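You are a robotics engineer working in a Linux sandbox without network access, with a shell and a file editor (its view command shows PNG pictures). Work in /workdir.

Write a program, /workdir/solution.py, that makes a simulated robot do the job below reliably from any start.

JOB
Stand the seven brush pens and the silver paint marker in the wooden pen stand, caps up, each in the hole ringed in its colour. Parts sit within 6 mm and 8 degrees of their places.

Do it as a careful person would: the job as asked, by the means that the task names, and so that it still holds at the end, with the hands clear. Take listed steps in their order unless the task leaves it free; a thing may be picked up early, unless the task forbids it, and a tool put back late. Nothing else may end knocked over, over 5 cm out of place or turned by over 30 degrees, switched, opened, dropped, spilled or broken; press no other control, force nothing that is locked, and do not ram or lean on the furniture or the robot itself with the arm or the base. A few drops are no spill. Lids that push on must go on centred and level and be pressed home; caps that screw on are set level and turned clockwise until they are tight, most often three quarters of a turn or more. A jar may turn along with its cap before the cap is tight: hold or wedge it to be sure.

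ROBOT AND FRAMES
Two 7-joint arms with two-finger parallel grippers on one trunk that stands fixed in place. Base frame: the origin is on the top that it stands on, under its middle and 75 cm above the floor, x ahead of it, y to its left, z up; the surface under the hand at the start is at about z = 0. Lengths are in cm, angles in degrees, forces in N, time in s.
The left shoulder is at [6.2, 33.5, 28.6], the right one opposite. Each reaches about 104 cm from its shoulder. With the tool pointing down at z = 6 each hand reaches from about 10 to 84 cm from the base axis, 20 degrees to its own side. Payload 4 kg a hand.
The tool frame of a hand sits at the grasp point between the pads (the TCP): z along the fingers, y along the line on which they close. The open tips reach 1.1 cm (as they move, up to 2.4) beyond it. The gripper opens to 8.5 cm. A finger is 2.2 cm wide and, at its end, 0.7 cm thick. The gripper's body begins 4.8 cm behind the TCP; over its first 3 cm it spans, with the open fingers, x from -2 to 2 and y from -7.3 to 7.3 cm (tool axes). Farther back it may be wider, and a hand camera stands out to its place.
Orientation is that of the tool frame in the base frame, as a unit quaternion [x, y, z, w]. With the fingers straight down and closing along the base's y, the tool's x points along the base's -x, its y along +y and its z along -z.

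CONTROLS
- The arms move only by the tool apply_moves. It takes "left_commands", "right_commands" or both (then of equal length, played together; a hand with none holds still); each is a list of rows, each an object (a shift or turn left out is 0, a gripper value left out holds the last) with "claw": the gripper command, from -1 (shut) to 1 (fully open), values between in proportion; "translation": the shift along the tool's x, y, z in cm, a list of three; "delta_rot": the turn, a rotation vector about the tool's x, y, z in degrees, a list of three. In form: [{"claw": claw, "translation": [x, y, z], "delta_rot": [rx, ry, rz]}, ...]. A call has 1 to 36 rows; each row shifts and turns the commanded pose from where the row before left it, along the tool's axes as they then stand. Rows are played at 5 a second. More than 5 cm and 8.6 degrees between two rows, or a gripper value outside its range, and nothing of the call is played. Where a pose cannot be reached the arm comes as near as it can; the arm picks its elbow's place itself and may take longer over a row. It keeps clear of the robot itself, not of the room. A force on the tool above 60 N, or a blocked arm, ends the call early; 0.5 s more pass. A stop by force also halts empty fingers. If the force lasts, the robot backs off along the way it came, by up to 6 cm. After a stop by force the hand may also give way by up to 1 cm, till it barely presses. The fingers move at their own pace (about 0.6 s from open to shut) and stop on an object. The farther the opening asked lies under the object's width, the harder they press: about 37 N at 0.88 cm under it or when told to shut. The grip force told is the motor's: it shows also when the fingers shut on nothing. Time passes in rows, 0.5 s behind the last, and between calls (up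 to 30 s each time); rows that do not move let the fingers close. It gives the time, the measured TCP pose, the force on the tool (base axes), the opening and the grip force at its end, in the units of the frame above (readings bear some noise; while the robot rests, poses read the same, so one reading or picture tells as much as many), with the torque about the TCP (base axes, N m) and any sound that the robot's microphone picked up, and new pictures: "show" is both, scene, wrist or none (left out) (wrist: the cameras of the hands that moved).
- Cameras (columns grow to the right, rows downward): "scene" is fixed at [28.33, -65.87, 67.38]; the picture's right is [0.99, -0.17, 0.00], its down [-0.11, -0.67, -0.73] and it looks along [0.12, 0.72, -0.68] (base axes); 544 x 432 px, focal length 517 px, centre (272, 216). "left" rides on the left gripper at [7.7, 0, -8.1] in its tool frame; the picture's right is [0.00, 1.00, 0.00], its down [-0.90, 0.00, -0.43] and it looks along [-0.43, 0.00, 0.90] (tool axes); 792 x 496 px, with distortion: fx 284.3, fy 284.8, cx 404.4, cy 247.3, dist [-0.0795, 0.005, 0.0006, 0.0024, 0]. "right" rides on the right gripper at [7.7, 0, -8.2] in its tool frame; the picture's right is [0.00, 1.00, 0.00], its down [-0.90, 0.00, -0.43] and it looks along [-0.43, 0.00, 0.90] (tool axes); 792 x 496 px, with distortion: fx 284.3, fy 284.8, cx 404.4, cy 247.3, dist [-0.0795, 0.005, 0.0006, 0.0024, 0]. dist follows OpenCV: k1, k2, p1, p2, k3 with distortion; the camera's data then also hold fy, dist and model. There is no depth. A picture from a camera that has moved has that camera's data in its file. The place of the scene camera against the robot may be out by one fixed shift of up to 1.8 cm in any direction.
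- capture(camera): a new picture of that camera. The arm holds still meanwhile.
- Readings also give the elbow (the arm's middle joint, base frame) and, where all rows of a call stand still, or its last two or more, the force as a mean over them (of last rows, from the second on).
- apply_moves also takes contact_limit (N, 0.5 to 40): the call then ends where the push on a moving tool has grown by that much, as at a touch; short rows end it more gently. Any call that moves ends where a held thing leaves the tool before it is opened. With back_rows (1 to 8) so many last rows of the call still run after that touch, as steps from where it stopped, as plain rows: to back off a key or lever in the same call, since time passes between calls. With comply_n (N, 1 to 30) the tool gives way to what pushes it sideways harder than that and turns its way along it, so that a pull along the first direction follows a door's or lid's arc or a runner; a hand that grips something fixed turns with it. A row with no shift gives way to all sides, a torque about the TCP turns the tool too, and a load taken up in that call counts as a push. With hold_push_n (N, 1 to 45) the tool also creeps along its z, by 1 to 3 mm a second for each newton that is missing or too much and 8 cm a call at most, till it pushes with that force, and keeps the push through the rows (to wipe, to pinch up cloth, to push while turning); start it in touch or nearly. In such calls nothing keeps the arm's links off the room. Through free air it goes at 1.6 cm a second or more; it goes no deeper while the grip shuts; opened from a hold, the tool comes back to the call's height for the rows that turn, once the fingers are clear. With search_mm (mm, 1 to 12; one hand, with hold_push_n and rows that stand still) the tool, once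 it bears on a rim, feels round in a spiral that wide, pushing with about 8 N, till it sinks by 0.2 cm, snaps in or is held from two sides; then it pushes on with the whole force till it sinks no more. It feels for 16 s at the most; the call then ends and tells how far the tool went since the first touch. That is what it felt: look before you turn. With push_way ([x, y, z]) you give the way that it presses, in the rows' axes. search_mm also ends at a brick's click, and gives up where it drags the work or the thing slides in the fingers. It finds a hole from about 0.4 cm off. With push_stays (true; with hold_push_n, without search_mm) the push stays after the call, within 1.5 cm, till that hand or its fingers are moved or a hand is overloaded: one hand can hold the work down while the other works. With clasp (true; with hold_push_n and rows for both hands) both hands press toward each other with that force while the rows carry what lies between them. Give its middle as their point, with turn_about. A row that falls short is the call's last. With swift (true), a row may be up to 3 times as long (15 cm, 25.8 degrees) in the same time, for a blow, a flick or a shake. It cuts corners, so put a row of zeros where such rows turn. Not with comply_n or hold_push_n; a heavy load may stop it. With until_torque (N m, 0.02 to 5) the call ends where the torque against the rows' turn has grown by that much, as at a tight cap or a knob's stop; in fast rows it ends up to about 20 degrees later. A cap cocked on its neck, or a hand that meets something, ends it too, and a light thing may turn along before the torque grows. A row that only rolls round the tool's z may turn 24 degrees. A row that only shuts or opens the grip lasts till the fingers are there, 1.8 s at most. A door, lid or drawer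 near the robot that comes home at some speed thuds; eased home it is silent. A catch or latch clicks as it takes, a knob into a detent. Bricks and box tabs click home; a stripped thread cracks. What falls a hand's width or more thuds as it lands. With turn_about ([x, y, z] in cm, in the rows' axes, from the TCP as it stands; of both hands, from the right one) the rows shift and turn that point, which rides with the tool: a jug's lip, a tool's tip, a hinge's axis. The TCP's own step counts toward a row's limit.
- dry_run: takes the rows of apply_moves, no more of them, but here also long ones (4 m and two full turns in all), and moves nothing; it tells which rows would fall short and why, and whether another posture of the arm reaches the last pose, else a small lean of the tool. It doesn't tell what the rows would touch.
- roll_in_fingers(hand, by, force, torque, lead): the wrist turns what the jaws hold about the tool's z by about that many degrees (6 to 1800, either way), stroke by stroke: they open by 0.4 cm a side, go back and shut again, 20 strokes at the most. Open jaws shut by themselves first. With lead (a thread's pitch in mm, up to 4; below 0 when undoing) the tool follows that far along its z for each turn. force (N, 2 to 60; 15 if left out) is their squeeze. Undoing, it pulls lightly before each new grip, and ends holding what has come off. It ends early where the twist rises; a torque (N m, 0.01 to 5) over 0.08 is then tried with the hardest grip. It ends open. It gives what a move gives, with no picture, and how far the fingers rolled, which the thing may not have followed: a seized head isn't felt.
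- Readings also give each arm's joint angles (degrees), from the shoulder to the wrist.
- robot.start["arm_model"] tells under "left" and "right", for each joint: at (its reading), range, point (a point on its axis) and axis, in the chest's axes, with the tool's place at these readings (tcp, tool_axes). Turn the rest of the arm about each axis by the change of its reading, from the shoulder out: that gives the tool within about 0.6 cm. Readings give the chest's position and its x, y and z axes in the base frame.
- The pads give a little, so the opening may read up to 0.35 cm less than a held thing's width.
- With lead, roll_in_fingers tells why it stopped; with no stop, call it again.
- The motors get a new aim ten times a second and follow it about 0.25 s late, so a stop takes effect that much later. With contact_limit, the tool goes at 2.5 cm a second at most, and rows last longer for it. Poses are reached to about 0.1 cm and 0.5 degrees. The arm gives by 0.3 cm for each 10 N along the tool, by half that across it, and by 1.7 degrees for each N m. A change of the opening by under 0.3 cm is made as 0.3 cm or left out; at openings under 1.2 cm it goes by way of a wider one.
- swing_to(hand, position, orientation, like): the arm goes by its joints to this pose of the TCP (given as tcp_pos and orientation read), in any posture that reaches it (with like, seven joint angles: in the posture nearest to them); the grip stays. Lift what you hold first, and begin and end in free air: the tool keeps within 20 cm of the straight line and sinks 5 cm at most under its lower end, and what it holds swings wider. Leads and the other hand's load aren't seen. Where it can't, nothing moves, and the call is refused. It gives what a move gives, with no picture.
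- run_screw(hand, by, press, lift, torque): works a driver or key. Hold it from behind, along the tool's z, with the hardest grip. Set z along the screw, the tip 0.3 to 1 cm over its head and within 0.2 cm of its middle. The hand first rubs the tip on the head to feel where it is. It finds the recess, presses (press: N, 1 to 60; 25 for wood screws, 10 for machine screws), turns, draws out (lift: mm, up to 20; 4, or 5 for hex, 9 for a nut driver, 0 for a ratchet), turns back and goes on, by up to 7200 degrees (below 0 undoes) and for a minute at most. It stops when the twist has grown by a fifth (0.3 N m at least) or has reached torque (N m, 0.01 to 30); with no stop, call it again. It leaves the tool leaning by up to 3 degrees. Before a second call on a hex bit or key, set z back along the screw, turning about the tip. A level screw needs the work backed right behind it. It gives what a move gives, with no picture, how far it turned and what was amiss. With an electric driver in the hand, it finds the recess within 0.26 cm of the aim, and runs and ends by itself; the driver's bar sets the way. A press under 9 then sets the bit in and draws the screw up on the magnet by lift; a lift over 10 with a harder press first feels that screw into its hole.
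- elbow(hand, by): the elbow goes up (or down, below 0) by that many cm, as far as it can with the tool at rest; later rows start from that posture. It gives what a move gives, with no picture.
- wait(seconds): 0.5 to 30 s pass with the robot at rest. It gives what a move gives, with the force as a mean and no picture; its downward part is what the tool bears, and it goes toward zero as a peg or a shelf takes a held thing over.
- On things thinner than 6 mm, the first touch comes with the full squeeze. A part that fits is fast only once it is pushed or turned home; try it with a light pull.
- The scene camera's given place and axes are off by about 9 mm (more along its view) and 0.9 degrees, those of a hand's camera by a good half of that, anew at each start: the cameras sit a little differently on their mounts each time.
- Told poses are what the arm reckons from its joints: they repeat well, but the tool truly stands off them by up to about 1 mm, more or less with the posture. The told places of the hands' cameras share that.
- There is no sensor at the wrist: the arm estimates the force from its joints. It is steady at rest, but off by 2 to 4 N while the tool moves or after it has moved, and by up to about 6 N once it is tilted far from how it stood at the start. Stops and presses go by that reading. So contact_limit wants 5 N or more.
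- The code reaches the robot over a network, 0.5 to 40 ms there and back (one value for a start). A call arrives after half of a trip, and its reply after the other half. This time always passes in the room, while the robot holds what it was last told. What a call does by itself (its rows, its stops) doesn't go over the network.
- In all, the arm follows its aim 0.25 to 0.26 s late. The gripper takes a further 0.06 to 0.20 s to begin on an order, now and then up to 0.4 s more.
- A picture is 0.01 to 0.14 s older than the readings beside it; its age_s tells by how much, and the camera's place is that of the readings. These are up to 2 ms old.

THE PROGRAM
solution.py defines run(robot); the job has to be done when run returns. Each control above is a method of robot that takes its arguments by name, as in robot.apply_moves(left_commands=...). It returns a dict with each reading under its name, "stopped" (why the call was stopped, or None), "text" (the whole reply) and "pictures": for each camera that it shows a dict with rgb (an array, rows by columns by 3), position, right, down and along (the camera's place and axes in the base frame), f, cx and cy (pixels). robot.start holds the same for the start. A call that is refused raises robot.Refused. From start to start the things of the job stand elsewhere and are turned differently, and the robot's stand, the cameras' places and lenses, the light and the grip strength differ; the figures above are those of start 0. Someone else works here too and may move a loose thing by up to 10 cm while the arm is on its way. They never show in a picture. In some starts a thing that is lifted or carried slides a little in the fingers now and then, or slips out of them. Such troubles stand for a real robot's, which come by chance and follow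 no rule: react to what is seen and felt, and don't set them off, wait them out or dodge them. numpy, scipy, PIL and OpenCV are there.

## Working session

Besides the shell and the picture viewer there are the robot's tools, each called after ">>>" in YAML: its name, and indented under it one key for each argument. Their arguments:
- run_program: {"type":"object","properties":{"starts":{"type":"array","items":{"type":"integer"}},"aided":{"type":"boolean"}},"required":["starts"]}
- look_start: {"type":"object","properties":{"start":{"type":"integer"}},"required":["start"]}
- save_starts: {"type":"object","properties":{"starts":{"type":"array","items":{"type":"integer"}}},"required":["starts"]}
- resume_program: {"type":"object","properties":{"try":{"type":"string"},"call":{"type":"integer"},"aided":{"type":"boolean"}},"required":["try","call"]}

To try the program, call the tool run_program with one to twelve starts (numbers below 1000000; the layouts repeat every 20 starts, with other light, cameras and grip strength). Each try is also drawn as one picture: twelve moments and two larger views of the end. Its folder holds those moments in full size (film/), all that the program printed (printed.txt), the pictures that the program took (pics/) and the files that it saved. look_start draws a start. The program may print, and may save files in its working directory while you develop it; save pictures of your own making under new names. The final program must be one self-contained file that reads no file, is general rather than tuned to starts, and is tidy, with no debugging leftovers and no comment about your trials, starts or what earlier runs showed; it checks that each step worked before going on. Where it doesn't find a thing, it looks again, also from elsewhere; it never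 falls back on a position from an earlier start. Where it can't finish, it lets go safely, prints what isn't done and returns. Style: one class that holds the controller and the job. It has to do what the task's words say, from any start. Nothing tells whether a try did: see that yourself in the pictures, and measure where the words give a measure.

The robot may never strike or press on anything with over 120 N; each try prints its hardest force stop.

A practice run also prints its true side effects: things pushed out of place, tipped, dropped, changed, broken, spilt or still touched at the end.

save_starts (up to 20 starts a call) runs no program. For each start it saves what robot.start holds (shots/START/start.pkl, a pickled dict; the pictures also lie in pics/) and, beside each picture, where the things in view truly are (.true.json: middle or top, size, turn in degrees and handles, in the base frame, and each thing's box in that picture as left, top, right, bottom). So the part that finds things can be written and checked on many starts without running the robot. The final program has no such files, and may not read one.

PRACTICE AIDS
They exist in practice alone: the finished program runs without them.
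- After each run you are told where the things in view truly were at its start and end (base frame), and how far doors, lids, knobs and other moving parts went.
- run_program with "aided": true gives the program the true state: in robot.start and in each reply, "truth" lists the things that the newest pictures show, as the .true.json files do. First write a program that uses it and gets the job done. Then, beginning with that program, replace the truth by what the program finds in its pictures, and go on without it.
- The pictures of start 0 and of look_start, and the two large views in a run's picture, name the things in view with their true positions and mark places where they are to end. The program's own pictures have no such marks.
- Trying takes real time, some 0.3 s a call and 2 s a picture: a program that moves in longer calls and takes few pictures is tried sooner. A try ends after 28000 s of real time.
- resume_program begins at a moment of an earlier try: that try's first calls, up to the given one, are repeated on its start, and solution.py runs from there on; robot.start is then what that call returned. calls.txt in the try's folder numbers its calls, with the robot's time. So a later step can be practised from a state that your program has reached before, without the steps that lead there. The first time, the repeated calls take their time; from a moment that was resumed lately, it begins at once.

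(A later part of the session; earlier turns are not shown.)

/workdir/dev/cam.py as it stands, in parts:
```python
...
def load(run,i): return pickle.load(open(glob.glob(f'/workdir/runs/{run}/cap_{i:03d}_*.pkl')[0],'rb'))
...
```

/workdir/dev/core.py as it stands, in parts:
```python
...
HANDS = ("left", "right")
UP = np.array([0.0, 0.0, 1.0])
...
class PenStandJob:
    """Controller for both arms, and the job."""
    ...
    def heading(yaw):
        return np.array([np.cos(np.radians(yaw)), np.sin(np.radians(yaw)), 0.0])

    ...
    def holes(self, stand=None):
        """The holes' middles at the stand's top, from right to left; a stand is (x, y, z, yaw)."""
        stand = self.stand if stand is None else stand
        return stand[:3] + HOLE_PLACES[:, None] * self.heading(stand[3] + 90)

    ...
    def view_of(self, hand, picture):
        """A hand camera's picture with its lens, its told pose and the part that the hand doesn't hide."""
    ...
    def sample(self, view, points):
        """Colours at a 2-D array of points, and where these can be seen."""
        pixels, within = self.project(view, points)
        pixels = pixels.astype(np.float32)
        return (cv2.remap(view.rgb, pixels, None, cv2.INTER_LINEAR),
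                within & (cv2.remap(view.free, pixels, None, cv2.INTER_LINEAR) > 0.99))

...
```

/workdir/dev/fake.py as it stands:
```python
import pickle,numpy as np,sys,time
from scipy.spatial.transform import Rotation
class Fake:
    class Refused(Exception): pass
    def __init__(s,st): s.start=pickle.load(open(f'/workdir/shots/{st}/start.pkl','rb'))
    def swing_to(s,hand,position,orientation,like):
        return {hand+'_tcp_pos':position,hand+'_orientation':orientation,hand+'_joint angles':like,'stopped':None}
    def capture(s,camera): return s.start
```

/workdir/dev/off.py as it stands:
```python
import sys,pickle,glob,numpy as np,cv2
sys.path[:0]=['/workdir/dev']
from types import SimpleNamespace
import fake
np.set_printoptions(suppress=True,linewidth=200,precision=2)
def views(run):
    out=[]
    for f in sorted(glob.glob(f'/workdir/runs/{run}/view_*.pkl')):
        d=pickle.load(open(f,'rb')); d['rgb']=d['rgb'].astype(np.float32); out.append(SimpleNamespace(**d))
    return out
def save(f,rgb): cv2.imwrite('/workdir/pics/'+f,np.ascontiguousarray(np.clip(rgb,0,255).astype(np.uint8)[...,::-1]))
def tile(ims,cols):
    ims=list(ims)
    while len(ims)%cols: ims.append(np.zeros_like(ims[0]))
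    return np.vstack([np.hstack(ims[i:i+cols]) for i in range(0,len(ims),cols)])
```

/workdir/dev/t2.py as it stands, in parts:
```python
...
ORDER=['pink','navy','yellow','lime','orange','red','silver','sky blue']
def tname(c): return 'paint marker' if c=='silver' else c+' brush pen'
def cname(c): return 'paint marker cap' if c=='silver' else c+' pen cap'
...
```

```bash
cd /workdir; grep -vE "^(left_|right_)" runs/011_start8/printed.txt | cut -c1-230 | head -60; sed -n 24,60p runs/011_start8/calls.txt | tr '\n' ';'
```

```text
0.07960321164362938 [50.03  0.97  4.19  0.19]
0.08400639917914532 [50.08  0.98  4.15 -0.02]
orange right 12 35
   pre orange [41.8, -0.1, 0.6] 168.0 90 [0.0, 1.2] in tool [-1.77 -0.03  8.13] lean 26.0 w 2.19
    stop [41.43 -1.86  2.82] at [41.49 -1.81  3.45] F [0.2, -0.2, 0.4] w 1.8 stopped in row 6 (right hand): the force on the tool changed by as much as was asked; the commanded pose now lies on the row's line, as far along as the 
    stop [41.43 -1.86  8.72] at [41.39 -1.87  6.92] F [0.7, -0.9, -0.2] w 0.0 stopped in row 3 (right hand): the held thing left the tool; the commanded pose is now the measured one t 51.7
   lift orange [41.7, -0.2, 0.6] 167.0 90 [0.0, 1.2] in tool [-1.1  -0.06  6.45] lean 25.8 w 0.0
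   hover orange [41.7, -0.2, 0.6] 167.0 90 [0.0, 1.2] in tool [15.47 -3.23  0.39] lean 110.2 w 0.0
LOST time: 58.4
chest position: [-0.0, 0.0, 28.58]
chest axes: [[1.0, 0.0, 0.0], [0.0, 1.0, 0.0], [0.0, 0.0, 1.0]]
   lost orange [41.7, -0.2, 0.6] 167.0 90 [0.0, 1.2] in tool [-1.85 -0.1   8.1 ] lean 26.1 w 2.19
lime right 10 29
   pre lime [40.9, 2.6, 0.6] 159.0 90 [-0.2, 1.4] in tool [-1.77 -0.01  8.12] lean 25.1 w 2.19
    stop [40.25  0.92  2.82] at [40.31  0.99  3.59] F [0.9, 0.3, 0.9] w 1.8 stopped in row 5 (right hand): the force on the tool changed by as much as was asked; the commanded pose now lies on the row's line, as far along as the t
    stop [40.25  0.92  8.72] at [40.16  0.91  7.04] F [0.8, 0.1, -0.7] w 0.0 stopped in row 3 (right hand): the held thing left the tool; the commanded pose is now the measured one t 72.5
   lift lime [40.9, 2.6, 0.6] 159.0 90 [-0.2, 1.4] in tool [-1.02  0.07  6.62] lean 24.7 w 0.0
   hover lime [40.9, 2.6, 0.6] 159.0 90 [-0.2, 1.4] in tool [16.05  1.14 -0.92] lean 114.8 w 0.0
LOST time: 79.1
chest position: [-0.0, 0.0, 28.58]
chest axes: [[1.0, 0.0, 0.0], [0.0, 1.0, 0.0], [0.0, 0.0, 1.0]]
   lost lime [40.9, 2.6, 0.6] 159.0 90 [-0.2, 1.4] in tool [-1.78 -0.05  8.08] lean 25.1 w 2.19
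pink right 8 11
   pre pink [38.8, -23.6, 0.6] -76.0 90 [0.0, 1.2] in tool [-1.8   0.06  8.17] lean 26.1 w 2.19
   lift pink [38.8, -23.5, 6.7] -76.0 90 [6.1, 7.3] in tool [0.74 0.07 2.72] lean 26.2 w 1.04
   hover pink [50.1, -13.1, 13.4] -120.0 1 [6.8, 19.9] in tool [0.31 0.01 2.53] lean 26.8 w 1.04
   near pink [50.0, -12.9, 11.6] -120.0 0 [5.1, 18.1] in tool [0.37 0.03 2.48] lean 26.0 w 1.04
    stop [ 48.22 -11.94   8.3 ] at [ 48.24 -11.93  10.6 ] F [0.7, 1.0, 1.4] w 1.04 stopped in row 15 (right hand): the force on the tool changed by as much as was asked; the commanded pose now lies on the row's line, as far along 
    search [ 48.14 -12.02   8.48] time: 118.1
   bottom pink [50.0, -13.1, 7.1] -120.0 0 [0.6, 13.6] in tool [ 0.36 -0.01  2.53] lean 25.6 w 1.04
   back pink [50.0, -13.1, 7.1] -120.0 0 [0.6, 13.6] in tool [ 2.56 -0.03  7.42] lean 24.6 w 2.24
navy right 10 18
   pre navy [33.8, -15.1, 0.6] -66.0 90 [0.0, 1.2] in tool [-1.85 -0.03  8.11] lean 25.9 w 2.24
   lift navy [33.8, -15.1, 6.5] -66.0 90 [5.9, 7.1] in tool [0.73 0.01 2.83] lean 26.0 w 1.04
   hover navy [50.2, -9.1, 13.0] -118.0 0 [6.5, 19.5] in tool [ 0.65 -0.    2.77] lean 25.1 w 1.04
   near navy [50.1, -9.1, 11.2] -118.0 0 [4.7, 17.7] in tool [ 0.68 -0.03  2.8 ] lean 25.6 w 1.04
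    stop [48.22 -7.94  8.3 ] at [48.13 -7.87  8.92] F [0.1, -0.3, 0.8] w 1.04 stopped in row 24 (right hand): the force on the tool changed by as much as was asked; the commanded pose now lies on the row's line, as far along as th
   bottom navy [50.1, -9.0, 7.1] -118.0 1 [0.6, 13.6] in tool [0.68 0.01 2.83] lean 25.1 w 1.04
   back navy [50.0, -9.0, 7.1] -119.0 0 [0.6, 13.6] in tool [ 2.76 -0.02  7.68] lean 25.7 w 2.16
yellow right 9 19
   pre yellow [31.9, -12.2, 0.6] -73.0 90 [0.0, 1.2] in tool [-1.86 -0.02  8.12] lean 26.1 w 2.16
   lift yellow [31.8, -12.2, 6.5] -72.0 89 [5.9, 7.2] in tool [ 0.79 -0.01  2.89] lean 26.0 w 1.04
   hover yellow [50.1, -5.1, 13.0] -119.0 1 [6.5, 19.5] in tool [ 0.68 -0.03  2.77] lean 26.2 w 1.04
   near yellow [50.2, -5.0, 11.1] -119.0 1 [4.6, 17.7] in tool [0.74 0.05 2.83] lean 26.2 w 1.04
    stop [48.22 -3.94  8.3 ] at [48.19 -3.94  8.93] F [0.8, -1.2, 2.7] w 1.04 stopped in row 24 (right hand): the force on the tool changed by as much as was asked; the commanded pose now lies on the row's line, as far along as th
   bottom yellow [50.1, -5.0, 7.1] -119.0 1 [0.6, 13.6] in tool [0.72 0.04 2.76] lean 24.3 w 1.04
   back yellow [50.2, -4.8, 7.1] -119.0 3 [0.6, 13.6] in tool [2.78 0.2  7.69] lean 24.4 w 2.16
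sky blue left 9 10
   pre sky blue [34.7, 21.9, 0.6] -130.0 90 [0.0, 1.2] in tool [-1.79  0.06  8.13] lean 24.9 w 2.19
   lift sky blue [34.7, 21.9, 6.6] -130.0 90 [5.9, 7.2] in tool [ 0.72 -0.    2.71] lean 25.0 w 1.04
   hover sky blue [50.2, 15.1, 13.0] -60.0 1 [6.5, 19.5] in tool [0.7  0.06 2.84] lean 25.9 w 1.04
   near sky blue [50.1, 15.2, 11.2] -60.0 1 [4.7, 17.7] in tool [0.64 0.09 2.78] lean 25.0 w 1.04
    stop [48.22 13.91  8.3 ] at [48.15 13.91 11.  ] F [-2.2, 2.7, 0.8] w 1.04 stopped in row 13 (left hand): the force on the tool changed by as much as was asked; the commanded pose now lies on the row's line, as far along as the
    search [48.19 13.86  8.87] time: 224.7
   bottom sky blue [50.1, 15.0, 7.1] -59.0 0 [0.6, 13.6] in tool [0.69 0.03 2.76] lean 23.9 w 1.04
   back sky blue [50.0, 15.0, 7.1] -59.0 0 [0.6, 13.6] in tool [2.87 0.08 7.54] lean 23.9 w 2.24
silver left 10 12
   pre silver [34.6, 13.2, 0.6] -112.0 90 [0.0, 1.1] in tool [-1.64  0.09  8.19] lean 25.0 w 2.24
   lift silver [34.6, 13.2, 6.5] -111.0 90 [5.8, 7.1] in tool [0.85 0.01 2.91] lean 24.8 w 1.12
   hover silver [50.4, 11.2, 12.5] -60.0 3 [6.2, 18.8] in tool [ 0.96 -0.02  3.25] lean 28.2 w 1.12
24 37.8 s capture;25 42.9 s swing_to;26 45.8 s swing_to;27 45.9 s capture;28 47.1 s apply_moves;29 48.0 s apply_moves;30 49.8 s apply_moves;31 50.9 s apply_moves;32 51.7 s apply_moves;33 51.7 s capture;34 55.0 s swing_to;35 58.4 s swing_to;36 58.4 s capture;37 59.5 s apply_moves;38 62.7 s swing_to;39 65.7 s swing_to;40 65.7 s capture;41 66.9 s swing_to;42 66.9 s capture;43 68.2 s apply_moves;44 69.0 s apply_moves;45 70.7 s apply_moves;46 71.6 s apply_moves;47 72.5 s apply_moves;48 72.5 s capture;49 76.5 s swing_to;50 79.1 s swing_to;51 79.1 s capture;52 80.3 s apply_moves;53 84.2 s swing_to;54 87.1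 s swing_to;55 87.1 s capture;56 91.9 s swing_to;57 94.2 s swing_to;58 94.2 s capture;59 95.5 s apply_moves;60 96.4 s apply_moves;
```

View /workdir/runs/011_start8/film.png

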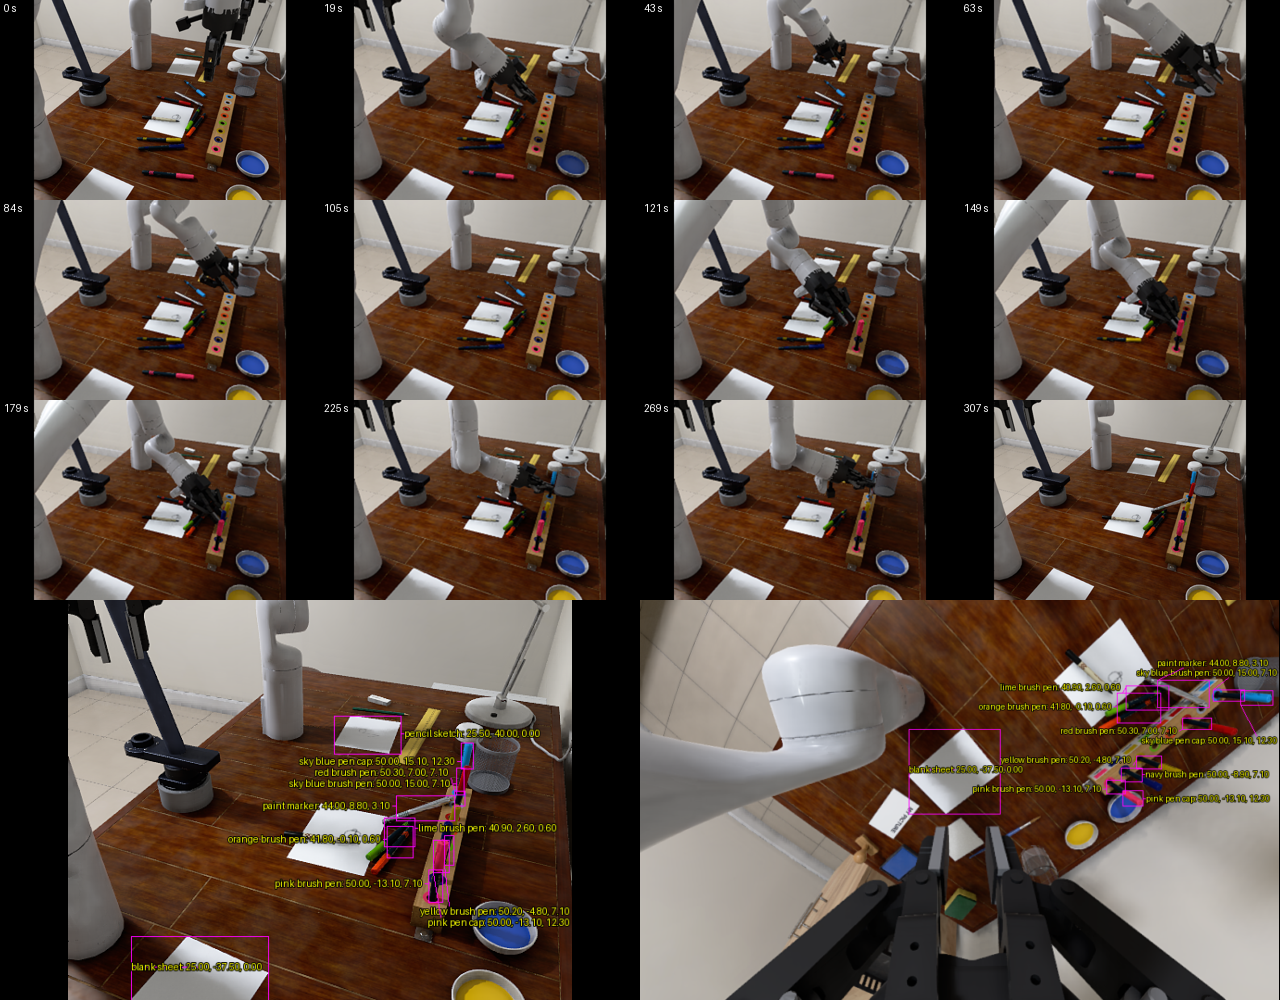

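```bash
cd /workdir/dev; cat > dbg2.py <<'E'
from off import *
import sys
for run in sys.argv[1:]:
    V=views(run); last={}
    print(run)
    for i,v in enumerate(V):
        for n,t in v.truth.items():
            if 'cap' in n or 'centre' not in t: continue
            if n in last and np.linalg.norm(np.subtract(t['centre'],last[n][0]['centre']))>0.35 and t['centre'][2]<5 and last[n][0]['centre'][2]<5:
                print('  moved',n,last[n][1],i,v.tag,v.info.get('c'),last[n][0]['centre'],last[n][0].get('yaw'),t['centre'],t.get('yaw'))
            last[n]=(t,i)
    prev=None
    for v in V:
        c=v.info.get('c')
        if v.tag in('lift','hover','near','bottom') and v.width>0.5:
            n='paint marker' if c=='silver' else c+' brush pen'
            if n in v.truth:
                p=v.tool[1].T@(np.array(v.truth[n]['centre'])-v.tool[0])
                if v.tag!='lift' and np.linalg.norm(p-prev)>0.2: print('  slide',c,v.tag,p-prev)
                if v.tag=='lift' and np.linalg.norm(p-((.88,0,2.88) if c=='silver' else (.72,0,2.8)))>0.2: print('  liftoff',c,p)
                prev=p
E
python3 dbg2.py 010_start0 011_start{1,2,5,6,7,8}; grep -h search ../runs/011_start*/printed.txt | wc -l; python3 - <<'E'
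import re,glob
for f in sorted(glob.glob('/workdir/runs/011_start*/printed.txt')):
    L=open(f).read().split('\n'); out=[]
    for i,l in enumerate(L):
        if l.startswith('    stop') and ' 8.3 ]' in l: out.append(re.search(r'at \[.* (\S+) *\] F',l).group(1))
    print(f,out)
E
grep -A24 -m1 search ../runs/011_start2/printed.txt | cut -c1-300
```

```text
010_start0
011_start1
  moved lime brush pen 10 11 lift orange [39.9, 2.7, 0.6] 175.0 [40.4, 2.7, 0.6] 162.0
  slide yellow hover [-0.3   0.01 -0.13]
011_start2
  moved lime brush pen 10 11 lift orange [39.9, 2.7, 0.6] 175.0 [40.4, 2.8, 0.6] 163.0
  moved cartoon sheet 10 11 lift orange [32.0, 0.0, 0.0] None [31.6, 0.1, 0.0] None
  slide orange bottom [-0.18  0.03 -0.11]
  slide navy hover [-0.29  0.08 -0.1 ]
011_start5
  moved lime brush pen 10 11 lift orange [39.9, 7.7, 0.6] 175.0 [40.4, 7.7, 0.6] 163.0
  slide pink bottom [-0.24  0.07 -0.08]
  slide sky blue hover [-0.24  0.01 -0.06]
011_start6
  moved lime brush pen 10 11 lift orange [34.9, -7.3, 0.6] 175.0 [35.4, -7.3, 0.6] 161.0
  slide pink bottom [-0.15 -0.08 -0.1 ]
  slide red bottom [-0.11 -0.02 -0.25]
011_start7
  slide lime bottom [-0.15  0.01 -0.17]
011_start8
  moved lime brush pen 10 11 lift orange [39.9, 2.7, 0.6] 175.0 [40.9, 2.6, 0.6] 159.0
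  slide pink hover [-0.43 -0.05 -0.19]
  slide silver hover [ 0.11 -0.03  0.34]
20
/workdir/runs/011_start1/printed.txt ['8.88', '8.89', '11.02', '11.11', '10.79', '8.94', '8.91']
/workdir/runs/011_start2/printed.txt ['10.97', '8.78', '8.74', '11.05', '8.94', '11.58', '11.07']
/workdir/runs/011_start5/printed.txt ['8.91', '8.81', '10.99', '8.99', '9.03', '8.7', '8.9', '8.89']
/workdir/runs/011_start6/printed.txt ['11.', '8.91', '11.03', '11.07', '8.97', '11.53', '10.97']
/workdir/runs/011_start7/printed.txt ['8.94', '11.11', '8.83', '8.89', '8.9', '9.04', '11.47', '11.25']
/workdir/runs/011_start8/printed.txt ['10.6', '8.92', '8.93', '11.', '12.72', '11.']
    search [47.73  3.22  8.72] time: 83.7
left_tcp_pos: [20.0, 28.96, 42.02]
left_orientation: [-0.383, 0.924, 0.0, -0.001]
left_contact_force: [1.1, -0.3, 0.0]
left_mean force: [0.99, -0.3, -0.24]
left_moment: [-0.03, 0.2, -0.15]
left_width: 2.2
left_grip_force: 0.0
left_joint angles: [17.7, -22.8, 1.0, 102.6, 0.4, 100.4, 118.4]
left_elbow: [-9.39, 38.5, 67.39]
right_tcp_pos: [47.73, 3.22, 8.72]
right_orientation: [0.001, 0.84 83.7
   bottom orange [50.0, 3.2, 7.1] -90.0 1 [0.6, 13.6] in tool [ 0.53 -0.    2.74] lean 24.7 w 1.08
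   back orange [49.9, 3.2, 7.1] -90.0 2 [0.6, 13.6] in tool [ 2.33 -0.11  7.48] lean 26.3 w 2.24
lime right 10 21
   pre lime [40.4, 2.8, 0.6] 163.0 90 [-0.2, 1.4] in tool [-1.71 -0.1   8.1 ] lean 24.8 w 2.24
   lift lime [40.4, 2.7, 6.5] 162.0 89 [5.7, 7.4] in tool [0.6  0.05 2.79] lean 26.1 w 1.04
   hover lime [50.1, -1.0, 13.1] -136.0 1 [6.6, 19.6] in tool [ 0.57 -0.02  2.8 ] lean 25.3 w 1.04
   near lime [50.2, -1.0, 11.3] -136.0 1 [4.8, 17.8] in tool [0.55 0.03 2.78] lean 25.0 w 1.04
    stop [47.91 -0.42  8.3 ] at [47.92 -0.46  8.78] F [1.6, 0.2, 1.6] w 1.04 stopped in row 24 (right hand): the force on the tool changed by as much as was asked; the commanded pose now lies on the row's line, as far along as the tool got t 115.0
   bottom lime [50.1, -1.1, 7.1] -136.0 1 [0.6, 13.6] in tool [ 0.57 -0.04  2.77] lean 24.1 w 1.04
   back lime [50.0, -1.1, 7.1] -136.0 0 [0.6, 13.6] in tool [ 2.74 -0.06  7.64] lean 24.2 w 2.24
pink right 10 9
   pre pink [28.2, -18.1, 0.6] -92.0 90 [0.0, 1.2] in tool [-1.77 -0.01  8.11] lean 26.2 w 2.24
   lift pink [28.2, -18.1, 6.6] -92.0 90 [6.0, 7.2] in tool [0.68 0.02 2.76] lean 25.9 w 1.04
```

```bash
cd /workdir/dev; cat > dbg2.py <<'E'
from off import *
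ims=[]
for run in ('010_start0','011_start2','011_start6'):
    V=views(run)
    for c,tag in (('silver','pre'),('silver','lift'),('silver','hover'),('red','hover'),('sky blue','lift'),('orange','hover'),('pink','hover'),('navy','hover'),('navy','lift')):
        v=[v for v in V if v.info.get('c')==c and v.tag==tag]
        if not v: ims.append(np.zeros((540,160,3))); continue
        ims.append(cv2.resize(v[0].rgb[120:480,350:456],None,fx=1.5,fy=1.5,interpolation=cv2.INTER_CUBIC)[:540,:159]); ims[-1]=np.pad(ims[-1],((0,0),(0,1),(0,0)))
save('a.png',255*(tile(ims,9).clip(0)/255)**0.7)
E
python3 dbg2.py
```

```text
(no output)
```

View /workdir/pics/a.png

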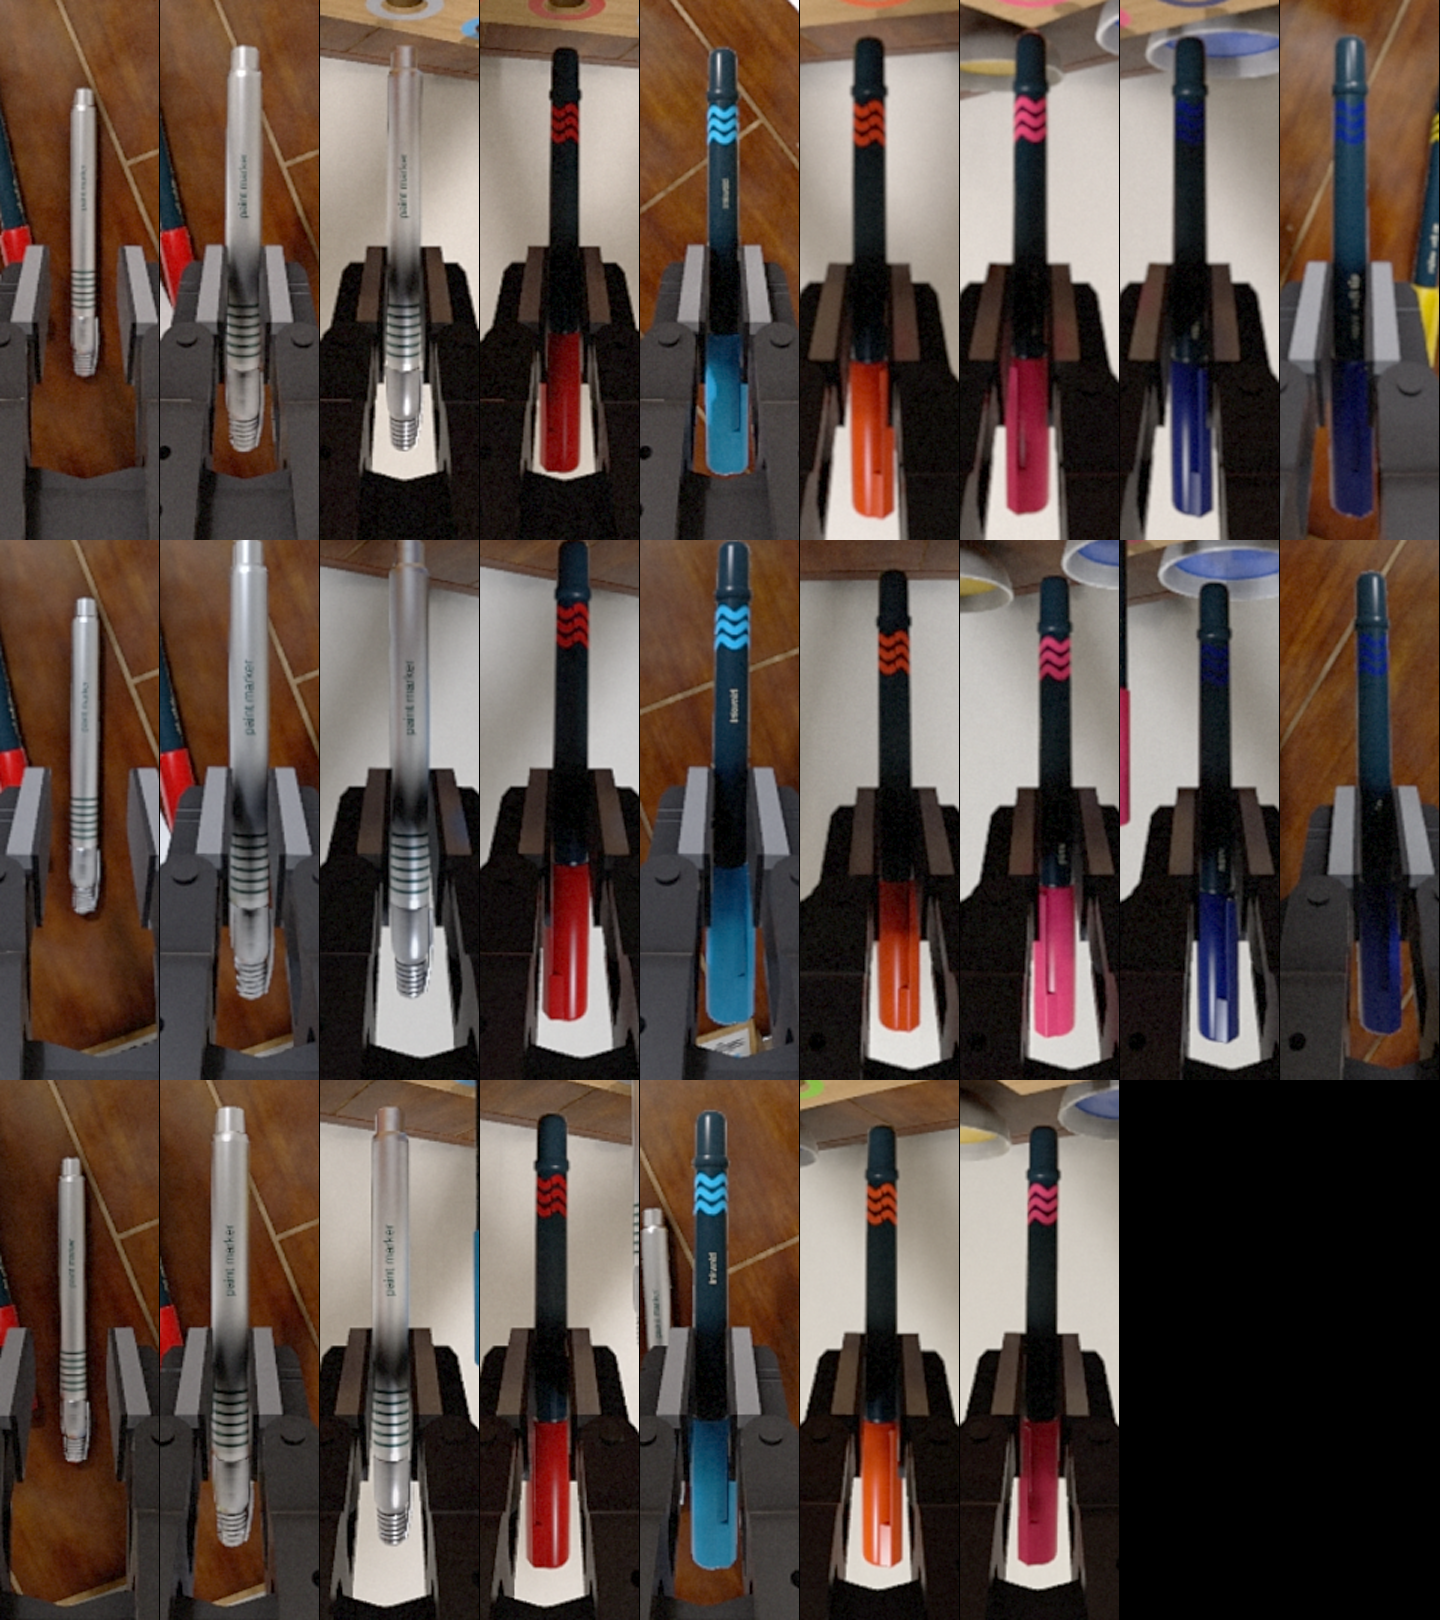

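```bash
cd /workdir/dev; cat >> off.py <<'E'
ORDER=['pink','navy','yellow','lime','orange','red','silver','sky blue']
def tname(c): return 'paint marker' if c=='silver' else c+' brush pen'
def cname(c): return 'paint marker cap' if c=='silver' else c+' pen cap'
def prep(j,v):
    """sets the job's state to the view's, and rebuilds the view's mask"""
    from scipy.spatial.transform import Rotation
    j.state[v.hand+'_width']=v.width; j.state[v.hand+'_tcp_pos']=v.tool[0]; j.state[v.hand+'_orientation']=Rotation.from_matrix(v.tool[1]).as_quat()
    j.state[v.hand+'_joint angles']=v.joints
    w=j.view_of(v.hand,dict(rgb=v.rgb if not hasattr(v,'raw') else v.raw,position=v.place,right=v.axes[:,0],down=v.axes[:,1],along=v.axes[:,2],f=v.focus[0],fy=v.focus[1],cx=v.middle[0],cy=v.middle[1],dist=v.dist))
    for k in ('truth','tag','info','width','joints'): setattr(w,k,getattr(v,k))
    return w
def true_pen(v,c):
    t=v.truth.get(tname(c))
    if not t: return None
    y=np.radians(t['yaw']+90); a=np.radians(t['tilt']); d=np.array([np.cos(y),np.sin(y),0])
    k=v.truth.get(cname(c))
    if t['tilt']<85:
        d=np.array([0,0,1.]) if not k else np.subtract(k['centre'],t['centre']); d=d/np.linalg.norm(d)
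    return np.array(t['centre'])-(6.3 if c=='silver' else 6.5)*d,d
RUNS=['010_start0']+[f'011_start{i}' for i in (1,2,5,6,7,8)]
E
cat > dbg3.py <<'E'
from off import *
from core import *
rows=[]
for run in RUNS+['005_start3','005_start4','005_start11']:
    V=views(run); j=PenStandJob(fake.Fake(0))
    for hand in HANDS:
        H=[v for v in V if v.hand==hand]
        if not hasattr(H[0],'mount'): continue
        j.mount[hand]=H[-1].mount; j.stand=H[-1].stand
        v=prep(j,H[0]); hs=j.holes()
        wood=np.median(j.sample(v,(hs[1:,None]+hs[:-1,None])/2+np.linspace(-1.2,1.2,9)[:,None]*j.heading(0))[0],(0,1))
        ring=np.array([np.median(j.sample(v,(h+1.05*np.array([j.heading(a) for a in range(0,360,15)]))[None])[0],(0,1)) for h in hs])
        print(run,hand,'wood',wood.round(),'rings',' '.join(str(r.round().astype(int)) for r in ring))
        for u in H:
            if getattr(u,'tag','') not in('','pre'): continue
            v=prep(j,u)
            for c in ORDER:
                p=true_pen(v,c)
                if p is None or p[1][2]>0.1: continue
                side=np.cross(p[1],UP)
                def col(s0,s1,off=0):
                    cols,seen=j.sample(v,p[0]+np.linspace(s0,s1,20)[:,None,None]*p[1]+(off+np.linspace(-.3,.3,5))[None,:,None]*side+0.2*UP)
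                    return np.median(cols,(0,1)) if seen.all() else np.full(3,np.nan)
                rows.append((run,hand,c,wood,col(10,13),col(3.5,8.5),col(3.5,8.5,1.3)))
pickle.dump(rows,open('/tmp/cols.pkl','wb'))
E
python3 dbg3.py; python3 -c "import matplotlib; print(matplotlib.__version__)"
```

```text
010_start0 left wood [176. 128.  76.] rings [232  73  98] [41 41 76] [183 144  27] [114 169  23] [209  68  25] [153  35  23] [149 141 140] [ 63 145 201]
010_start0 right wood [171. 126.  77.] rings [229  68 100] [40 40 78] [176 141  23] [105 168  22] [204  64  23] [148  33  23] [143 139 143] [ 57 143 204]
011_start1 left wood [155. 118.  77.] rings [206  65  98] [36 39 77] [147 122  26] [ 87 140  25] [181  60  26] [145  35  27] [145 148 161] [ 56 137 198]
011_start1 right wood [147. 114.  74.] rings [200  61  97] [29 35 78] [140 117  22] [ 81 136  22] [178  56  23] [142  30  26] [139 144 162] [ 45 135 204]
011_start2 left wood [159. 123.  80.] rings [209  71 100] [40 41 78] [151 127  29] [ 91 144  26] [184  63  26] [148  36  27] [149 152 166] [ 55 143 210]
011_start2 right wood [160. 121.  76.] rings [221  68 100] [34 38 79] [152 126  24] [ 88 146  22] [192  60  23] [153  33  25] [148 152 163] [ 49 142 207]
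011_start5 left wood [170. 129.  80.] rings [207  66  92] [34 36 72] [156 127  23] [101 164  22] [221  71  26] [174  37  28] [161 163 173] [ 54 153 220]
011_start5 right wood [193. 146.  91.] rings [226  73 104] [42 45 81] [173 144  30] [114 185  30] [241  83  32] [191  45  33] [181 185 198] [ 66 173 246]
011_start6 left wood [191. 140.  85.] rings [243  73 108] [42 47 89] [190 152  24] [113 183  22] [238  76  26] [185  41  30] [155 152 155] [ 55 139 198]
011_start6 right wood [176. 132.  79.] rings [225  69  98] [39 42 80] [177 143  22] [105 170  20] [218  70  23] [169  37  25] [142 139 140] [ 50 129 180]
011_start7 left wood [165. 124.  79.] rings [219  66 101] [33 41 83] [155 129  24] [ 90 149  23] [196  62  26] [159  36  30] [156 159 171] [ 53 151 216]
011_start7 right wood [145. 110.  68.] rings [193  62  88] [35 36 67] [136 112  23] [ 81 130  22] [171  56  22] [137  33  23] [137 139 148] [ 50 130 185]
011_start8 left wood [168. 127.  78.] rings [232  68 103] [34 38 81] [162 133  25] [ 93 151  21] [203  63  24] [160  34  26] [158 159 168] [ 53 148 214]
011_start8 right wood [154. 122.  77.] rings [209  68  99] [34 38 76] [145 125  24] [ 85 144  22] [183  62  24] [144  33  24] [143 151 163] [ 49 140 207]Traceback (most recent call last):
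  File "<string>", line 1, in <module>
    import matplotlib; print(matplotlib.__version__)
    ^^^^^^^^^^^^^^^^^
ModuleNotFoundError: No module named 'matplotlib'
```

```bash
cd /workdir/dev; cat > dbg4.py <<'E'
from off import *
rows=pickle.load(open('/tmp/cols.pkl','rb'))
W=np.array([168,127,78.])
np.set_printoptions(precision=2)
for c in ORDER:
    for k,name in((4,'cap'),(5,'barrel'),(6,'beside')):
        X=np.array([r[k]*W/r[3] for r in rows if r[2]==c]); X=X[np.isfinite(X).all(1)]
        ch=(X+5)/(X+5).sum(1,keepdims=True)
        print(f'{c:9s}{name:7s}',len(X),'med',np.median(X,0).round(),'sum',np.percentile(X.sum(1),[2,50,98]).round(),'r',np.percentile(ch[:,0],[2,50,98]),'g',np.percentile(ch[:,1],[2,50,98]),'b',np.percentile(ch[:,2],[2,50,98]))
E
python3 dbg4.py; python3 - <<'E'
import sys; sys.path.insert(0,'/workdir/dev')
from off import *
ims=[]
for st in range(20):
    s=pickle.load(open(f'/workdir/shots/{st}/start.pkl','rb'))
    ims.append(cv2.resize(np.asarray(s['pictures']['left']['rgb']),(396,248),interpolation=cv2.INTER_AREA))
save('a.png',tile(ims,4))
E
```

```text
pink     cap     42 med [230.  58. 102.] sum [306. 393. 458.] r [0.54 0.58 0.61] g [0.13 0.15 0.18] b [0.26 0.26 0.28]
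pink     barrel  23 med [44. 51. 57.] sum [ 55. 157. 256.] r [0.19 0.27 0.31] g [0.33 0.34 0.35] b [0.36 0.39 0.47]
pink     beside  24 med [73. 34. 13.] sum [ 95. 119. 182.] r [0.44 0.57 0.63] g [0.28 0.29 0.32] b [0.09 0.13 0.24]
navy     cap     46 med [14. 22. 85.] sum [ 80. 120. 436.] r [0.11 0.14 0.3 ] g [0.17 0.2  0.31] b [0.38 0.66 0.71]
navy     barrel  31 med [34. 47. 56.] sum [ 60. 137. 184.] r [0.17 0.27 0.29] g [0.33 0.34 0.35] b [0.38 0.39 0.48]
navy     beside  36 med [75. 35. 12.] sum [ 68. 122. 160.] r [0.44 0.59 0.66] g [0.24 0.29 0.32] b [0.09 0.12 0.24]
yellow   cap     33 med [175. 145.   7.] sum [235. 328. 374.] r [0.51 0.52 0.54] g [0.43 0.44 0.45] b [0.02 0.04 0.05]
yellow   barrel  20 med [34. 45. 53.] sum [ 46. 132. 177.] r [0.18 0.26 0.28] g [0.33 0.34 0.35] b [0.38 0.41 0.47]
yellow   beside  20 med [71. 29.  9.] sum [ 64. 109. 176.] r [0.52 0.61 0.65] g [0.26 0.27 0.31] b [0.07 0.12 0.17]
lime     cap     50 med [ 95. 168.   6.] sum [225. 272. 324.] r [0.34 0.35 0.36] g [0.57 0.61 0.62] b [0.03 0.04 0.08]
lime     barrel  55 med [13. 25. 35.] sum [ 49.  72. 134.] r [0.18 0.2  0.29] g [0.33 0.34 0.36] b [0.38 0.45 0.47]
lime     beside  42 med [151. 142. 140.] sum [ 72. 435. 643.] r [0.33 0.35 0.67] g [0.24 0.33 0.33] b [0.09 0.32 0.34]
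orange   cap     56 med [215.  62.  17.] sum [247. 292. 337.] r [0.66 0.71 0.75] g [0.19 0.22 0.24] b [0.04 0.07 0.11]
orange   barrel  70 med [12. 23. 30.] sum [ 46.  64. 100.] r [0.18 0.21 0.28] g [0.33 0.35 0.36] b [0.38 0.44 0.47]
orange   beside  58 med [25.  8.  3.] sum [16. 36. 74.] r [0.44 0.6  0.66] g [0.23 0.25 0.32] b [0.1  0.15 0.23]
red      cap     35 med [160.  10.   9.] sum [142. 180. 223.] r [0.81 0.85 0.89] g [0.06 0.08 0.1 ] b [0.05 0.07 0.1 ]
red      barrel  36 med [13. 27. 38.] sum [ 37.  78. 144.] r [0.16 0.2  0.34] g [0.32 0.34 0.35] b [0.32 0.46 0.49]
red      beside  36 med [55. 26. 12.] sum [  9.  96. 718.] r [0.34 0.53 0.62] g [0.23 0.28 0.34] b [0.14 0.19 0.33]
silver   cap     55 med [114. 113. 116.] sum [286. 340. 411.] r [0.33 0.33 0.34] g [0.33 0.33 0.33] b [0.33 0.34 0.34]
silver   barrel  35 med [146. 149. 147.] sum [342. 442. 564.] r [0.32 0.33 0.34] g [0.33 0.33 0.34] b [0.33 0.34 0.34]
silver   beside  35 med [44. 17.  5.] sum [32. 68. 97.] r [0.51 0.6  0.63] g [0.23 0.27 0.29] b [0.11 0.14 0.2 ]
sky blue cap     49 med [ 28. 145. 210.] sum [257. 381. 455.] r [0.06 0.08 0.12] g [0.36 0.38 0.38] b [0.52 0.54 0.56]
sky blue barrel  33 med [27. 37. 46.] sum [ 42. 108. 160.] r [0.18 0.26 0.32] g [0.32 0.34 0.35] b [0.35 0.4  0.48]
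sky blue beside  32 med [41. 14.  4.] sum [ 12.  58. 100.] r [0.43 0.63 0.65] g [0.23 0.26 0.3 ] b [0.1  0.12 0.27]
```

View /workdir/pics/a.png

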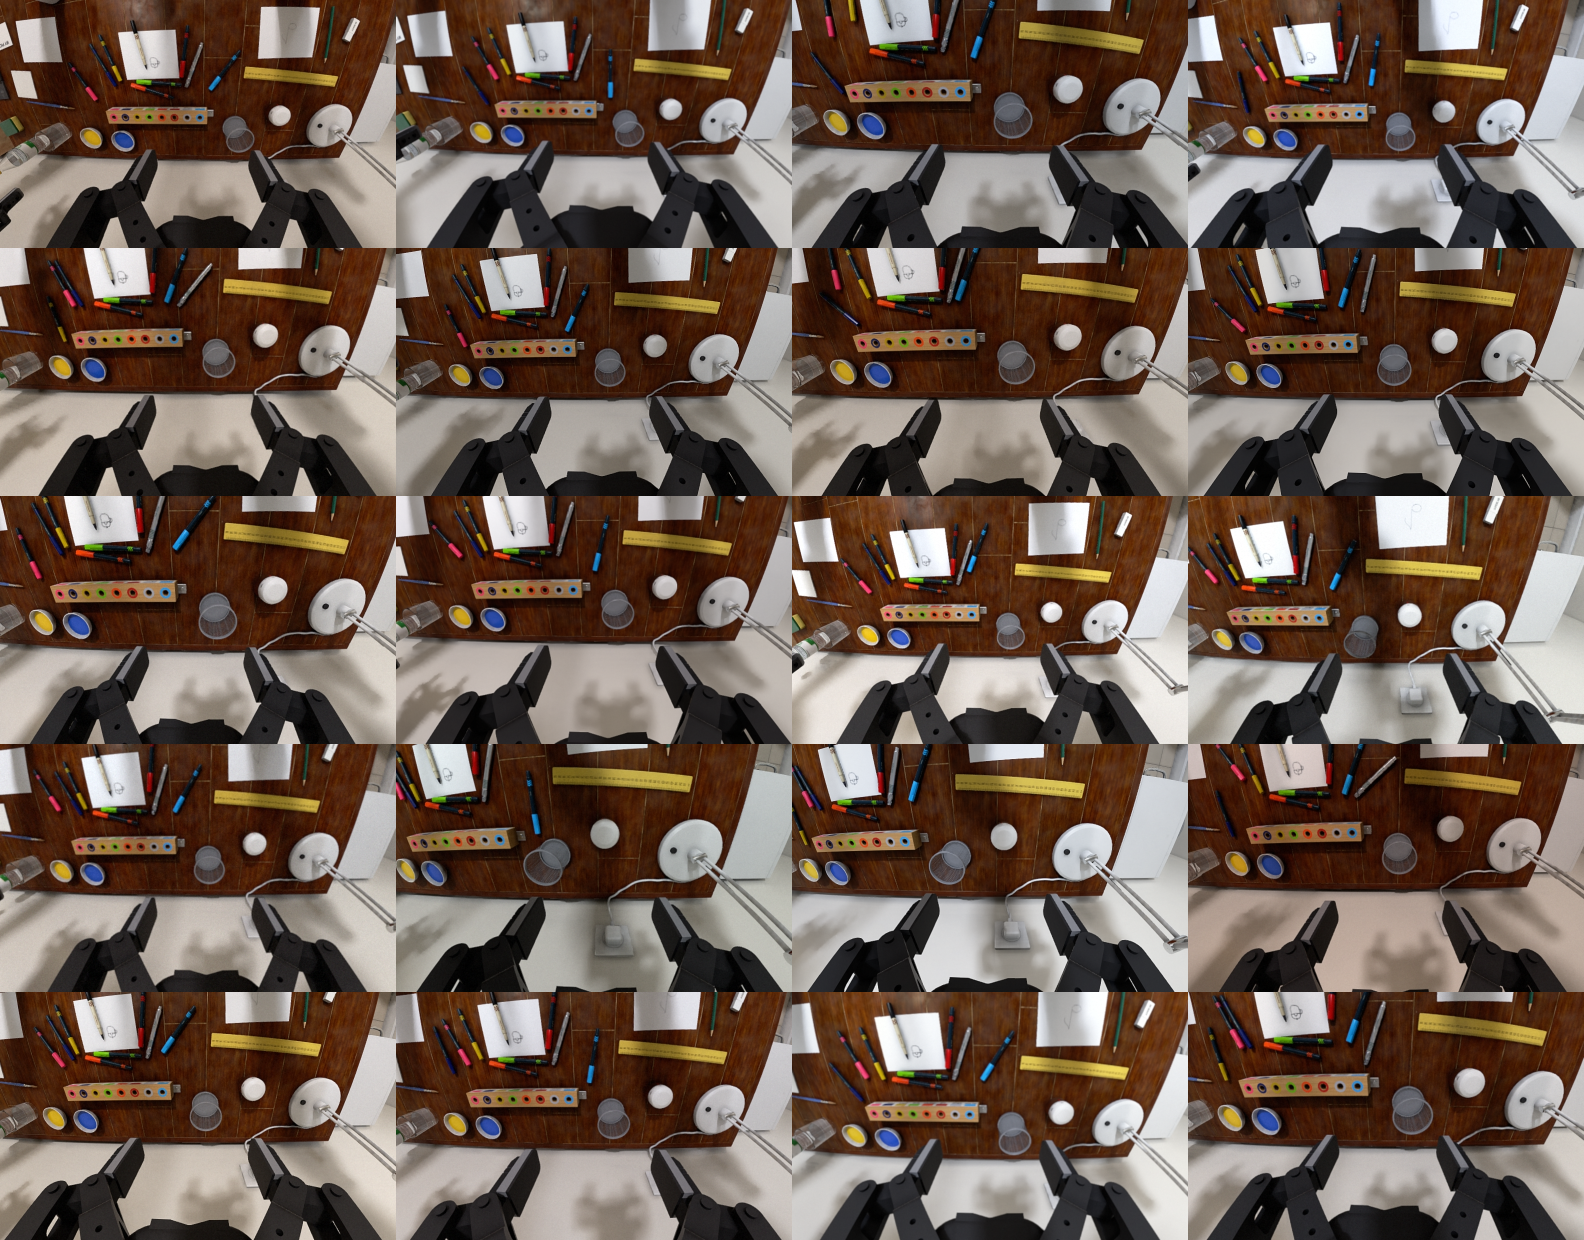

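```bash
cd /workdir/dev; cat > dbg5.py <<'E'
from off import *
from core import *
import sys
ims={}
for run in RUNS:
    V=views(run); j=PenStandJob(fake.Fake(0))
    for i,u in enumerate(V):
        if u.tag not in ('lift','hover') or u.width<0.5: continue
        j.mount[u.hand]=u.mount; v=prep(j,u); c=u.info['c']
        p=true_pen(v,c)
        if p is None: continue
        a=np.radians(25); d=v.tool[1]@np.array([-np.cos(a),0,-np.sin(a)])
        ctr=np.array(v.truth[tname(c)]['centre']); tail=ctr-(6.3 if c=='silver' else 6.5)*d
        side=v.tool[1][:,1]
        pts=tail+np.arange(-1.5,15.5,0.025)[:,None,None]*d+np.arange(-.9,.91,0.025)[None,:,None]*side
        ims.setdefault((c,u.tag),[]).append(j.sample(v,pts)[0])
sel=ims['silver','lift']+ims['silver','hover']+ims['navy','hover']+ims['navy','lift']+ims['red','hover']+ims['yellow','hover']
im=tile(sel,21)
for s in range(0,15): 
    for k in range(2): im[680*k+60+40*s,::6]=(0,255,0)
save('a.png',255*(im.clip(0)/255)**0.7)
E
python3 dbg5.py
```

```text
(no output)
```

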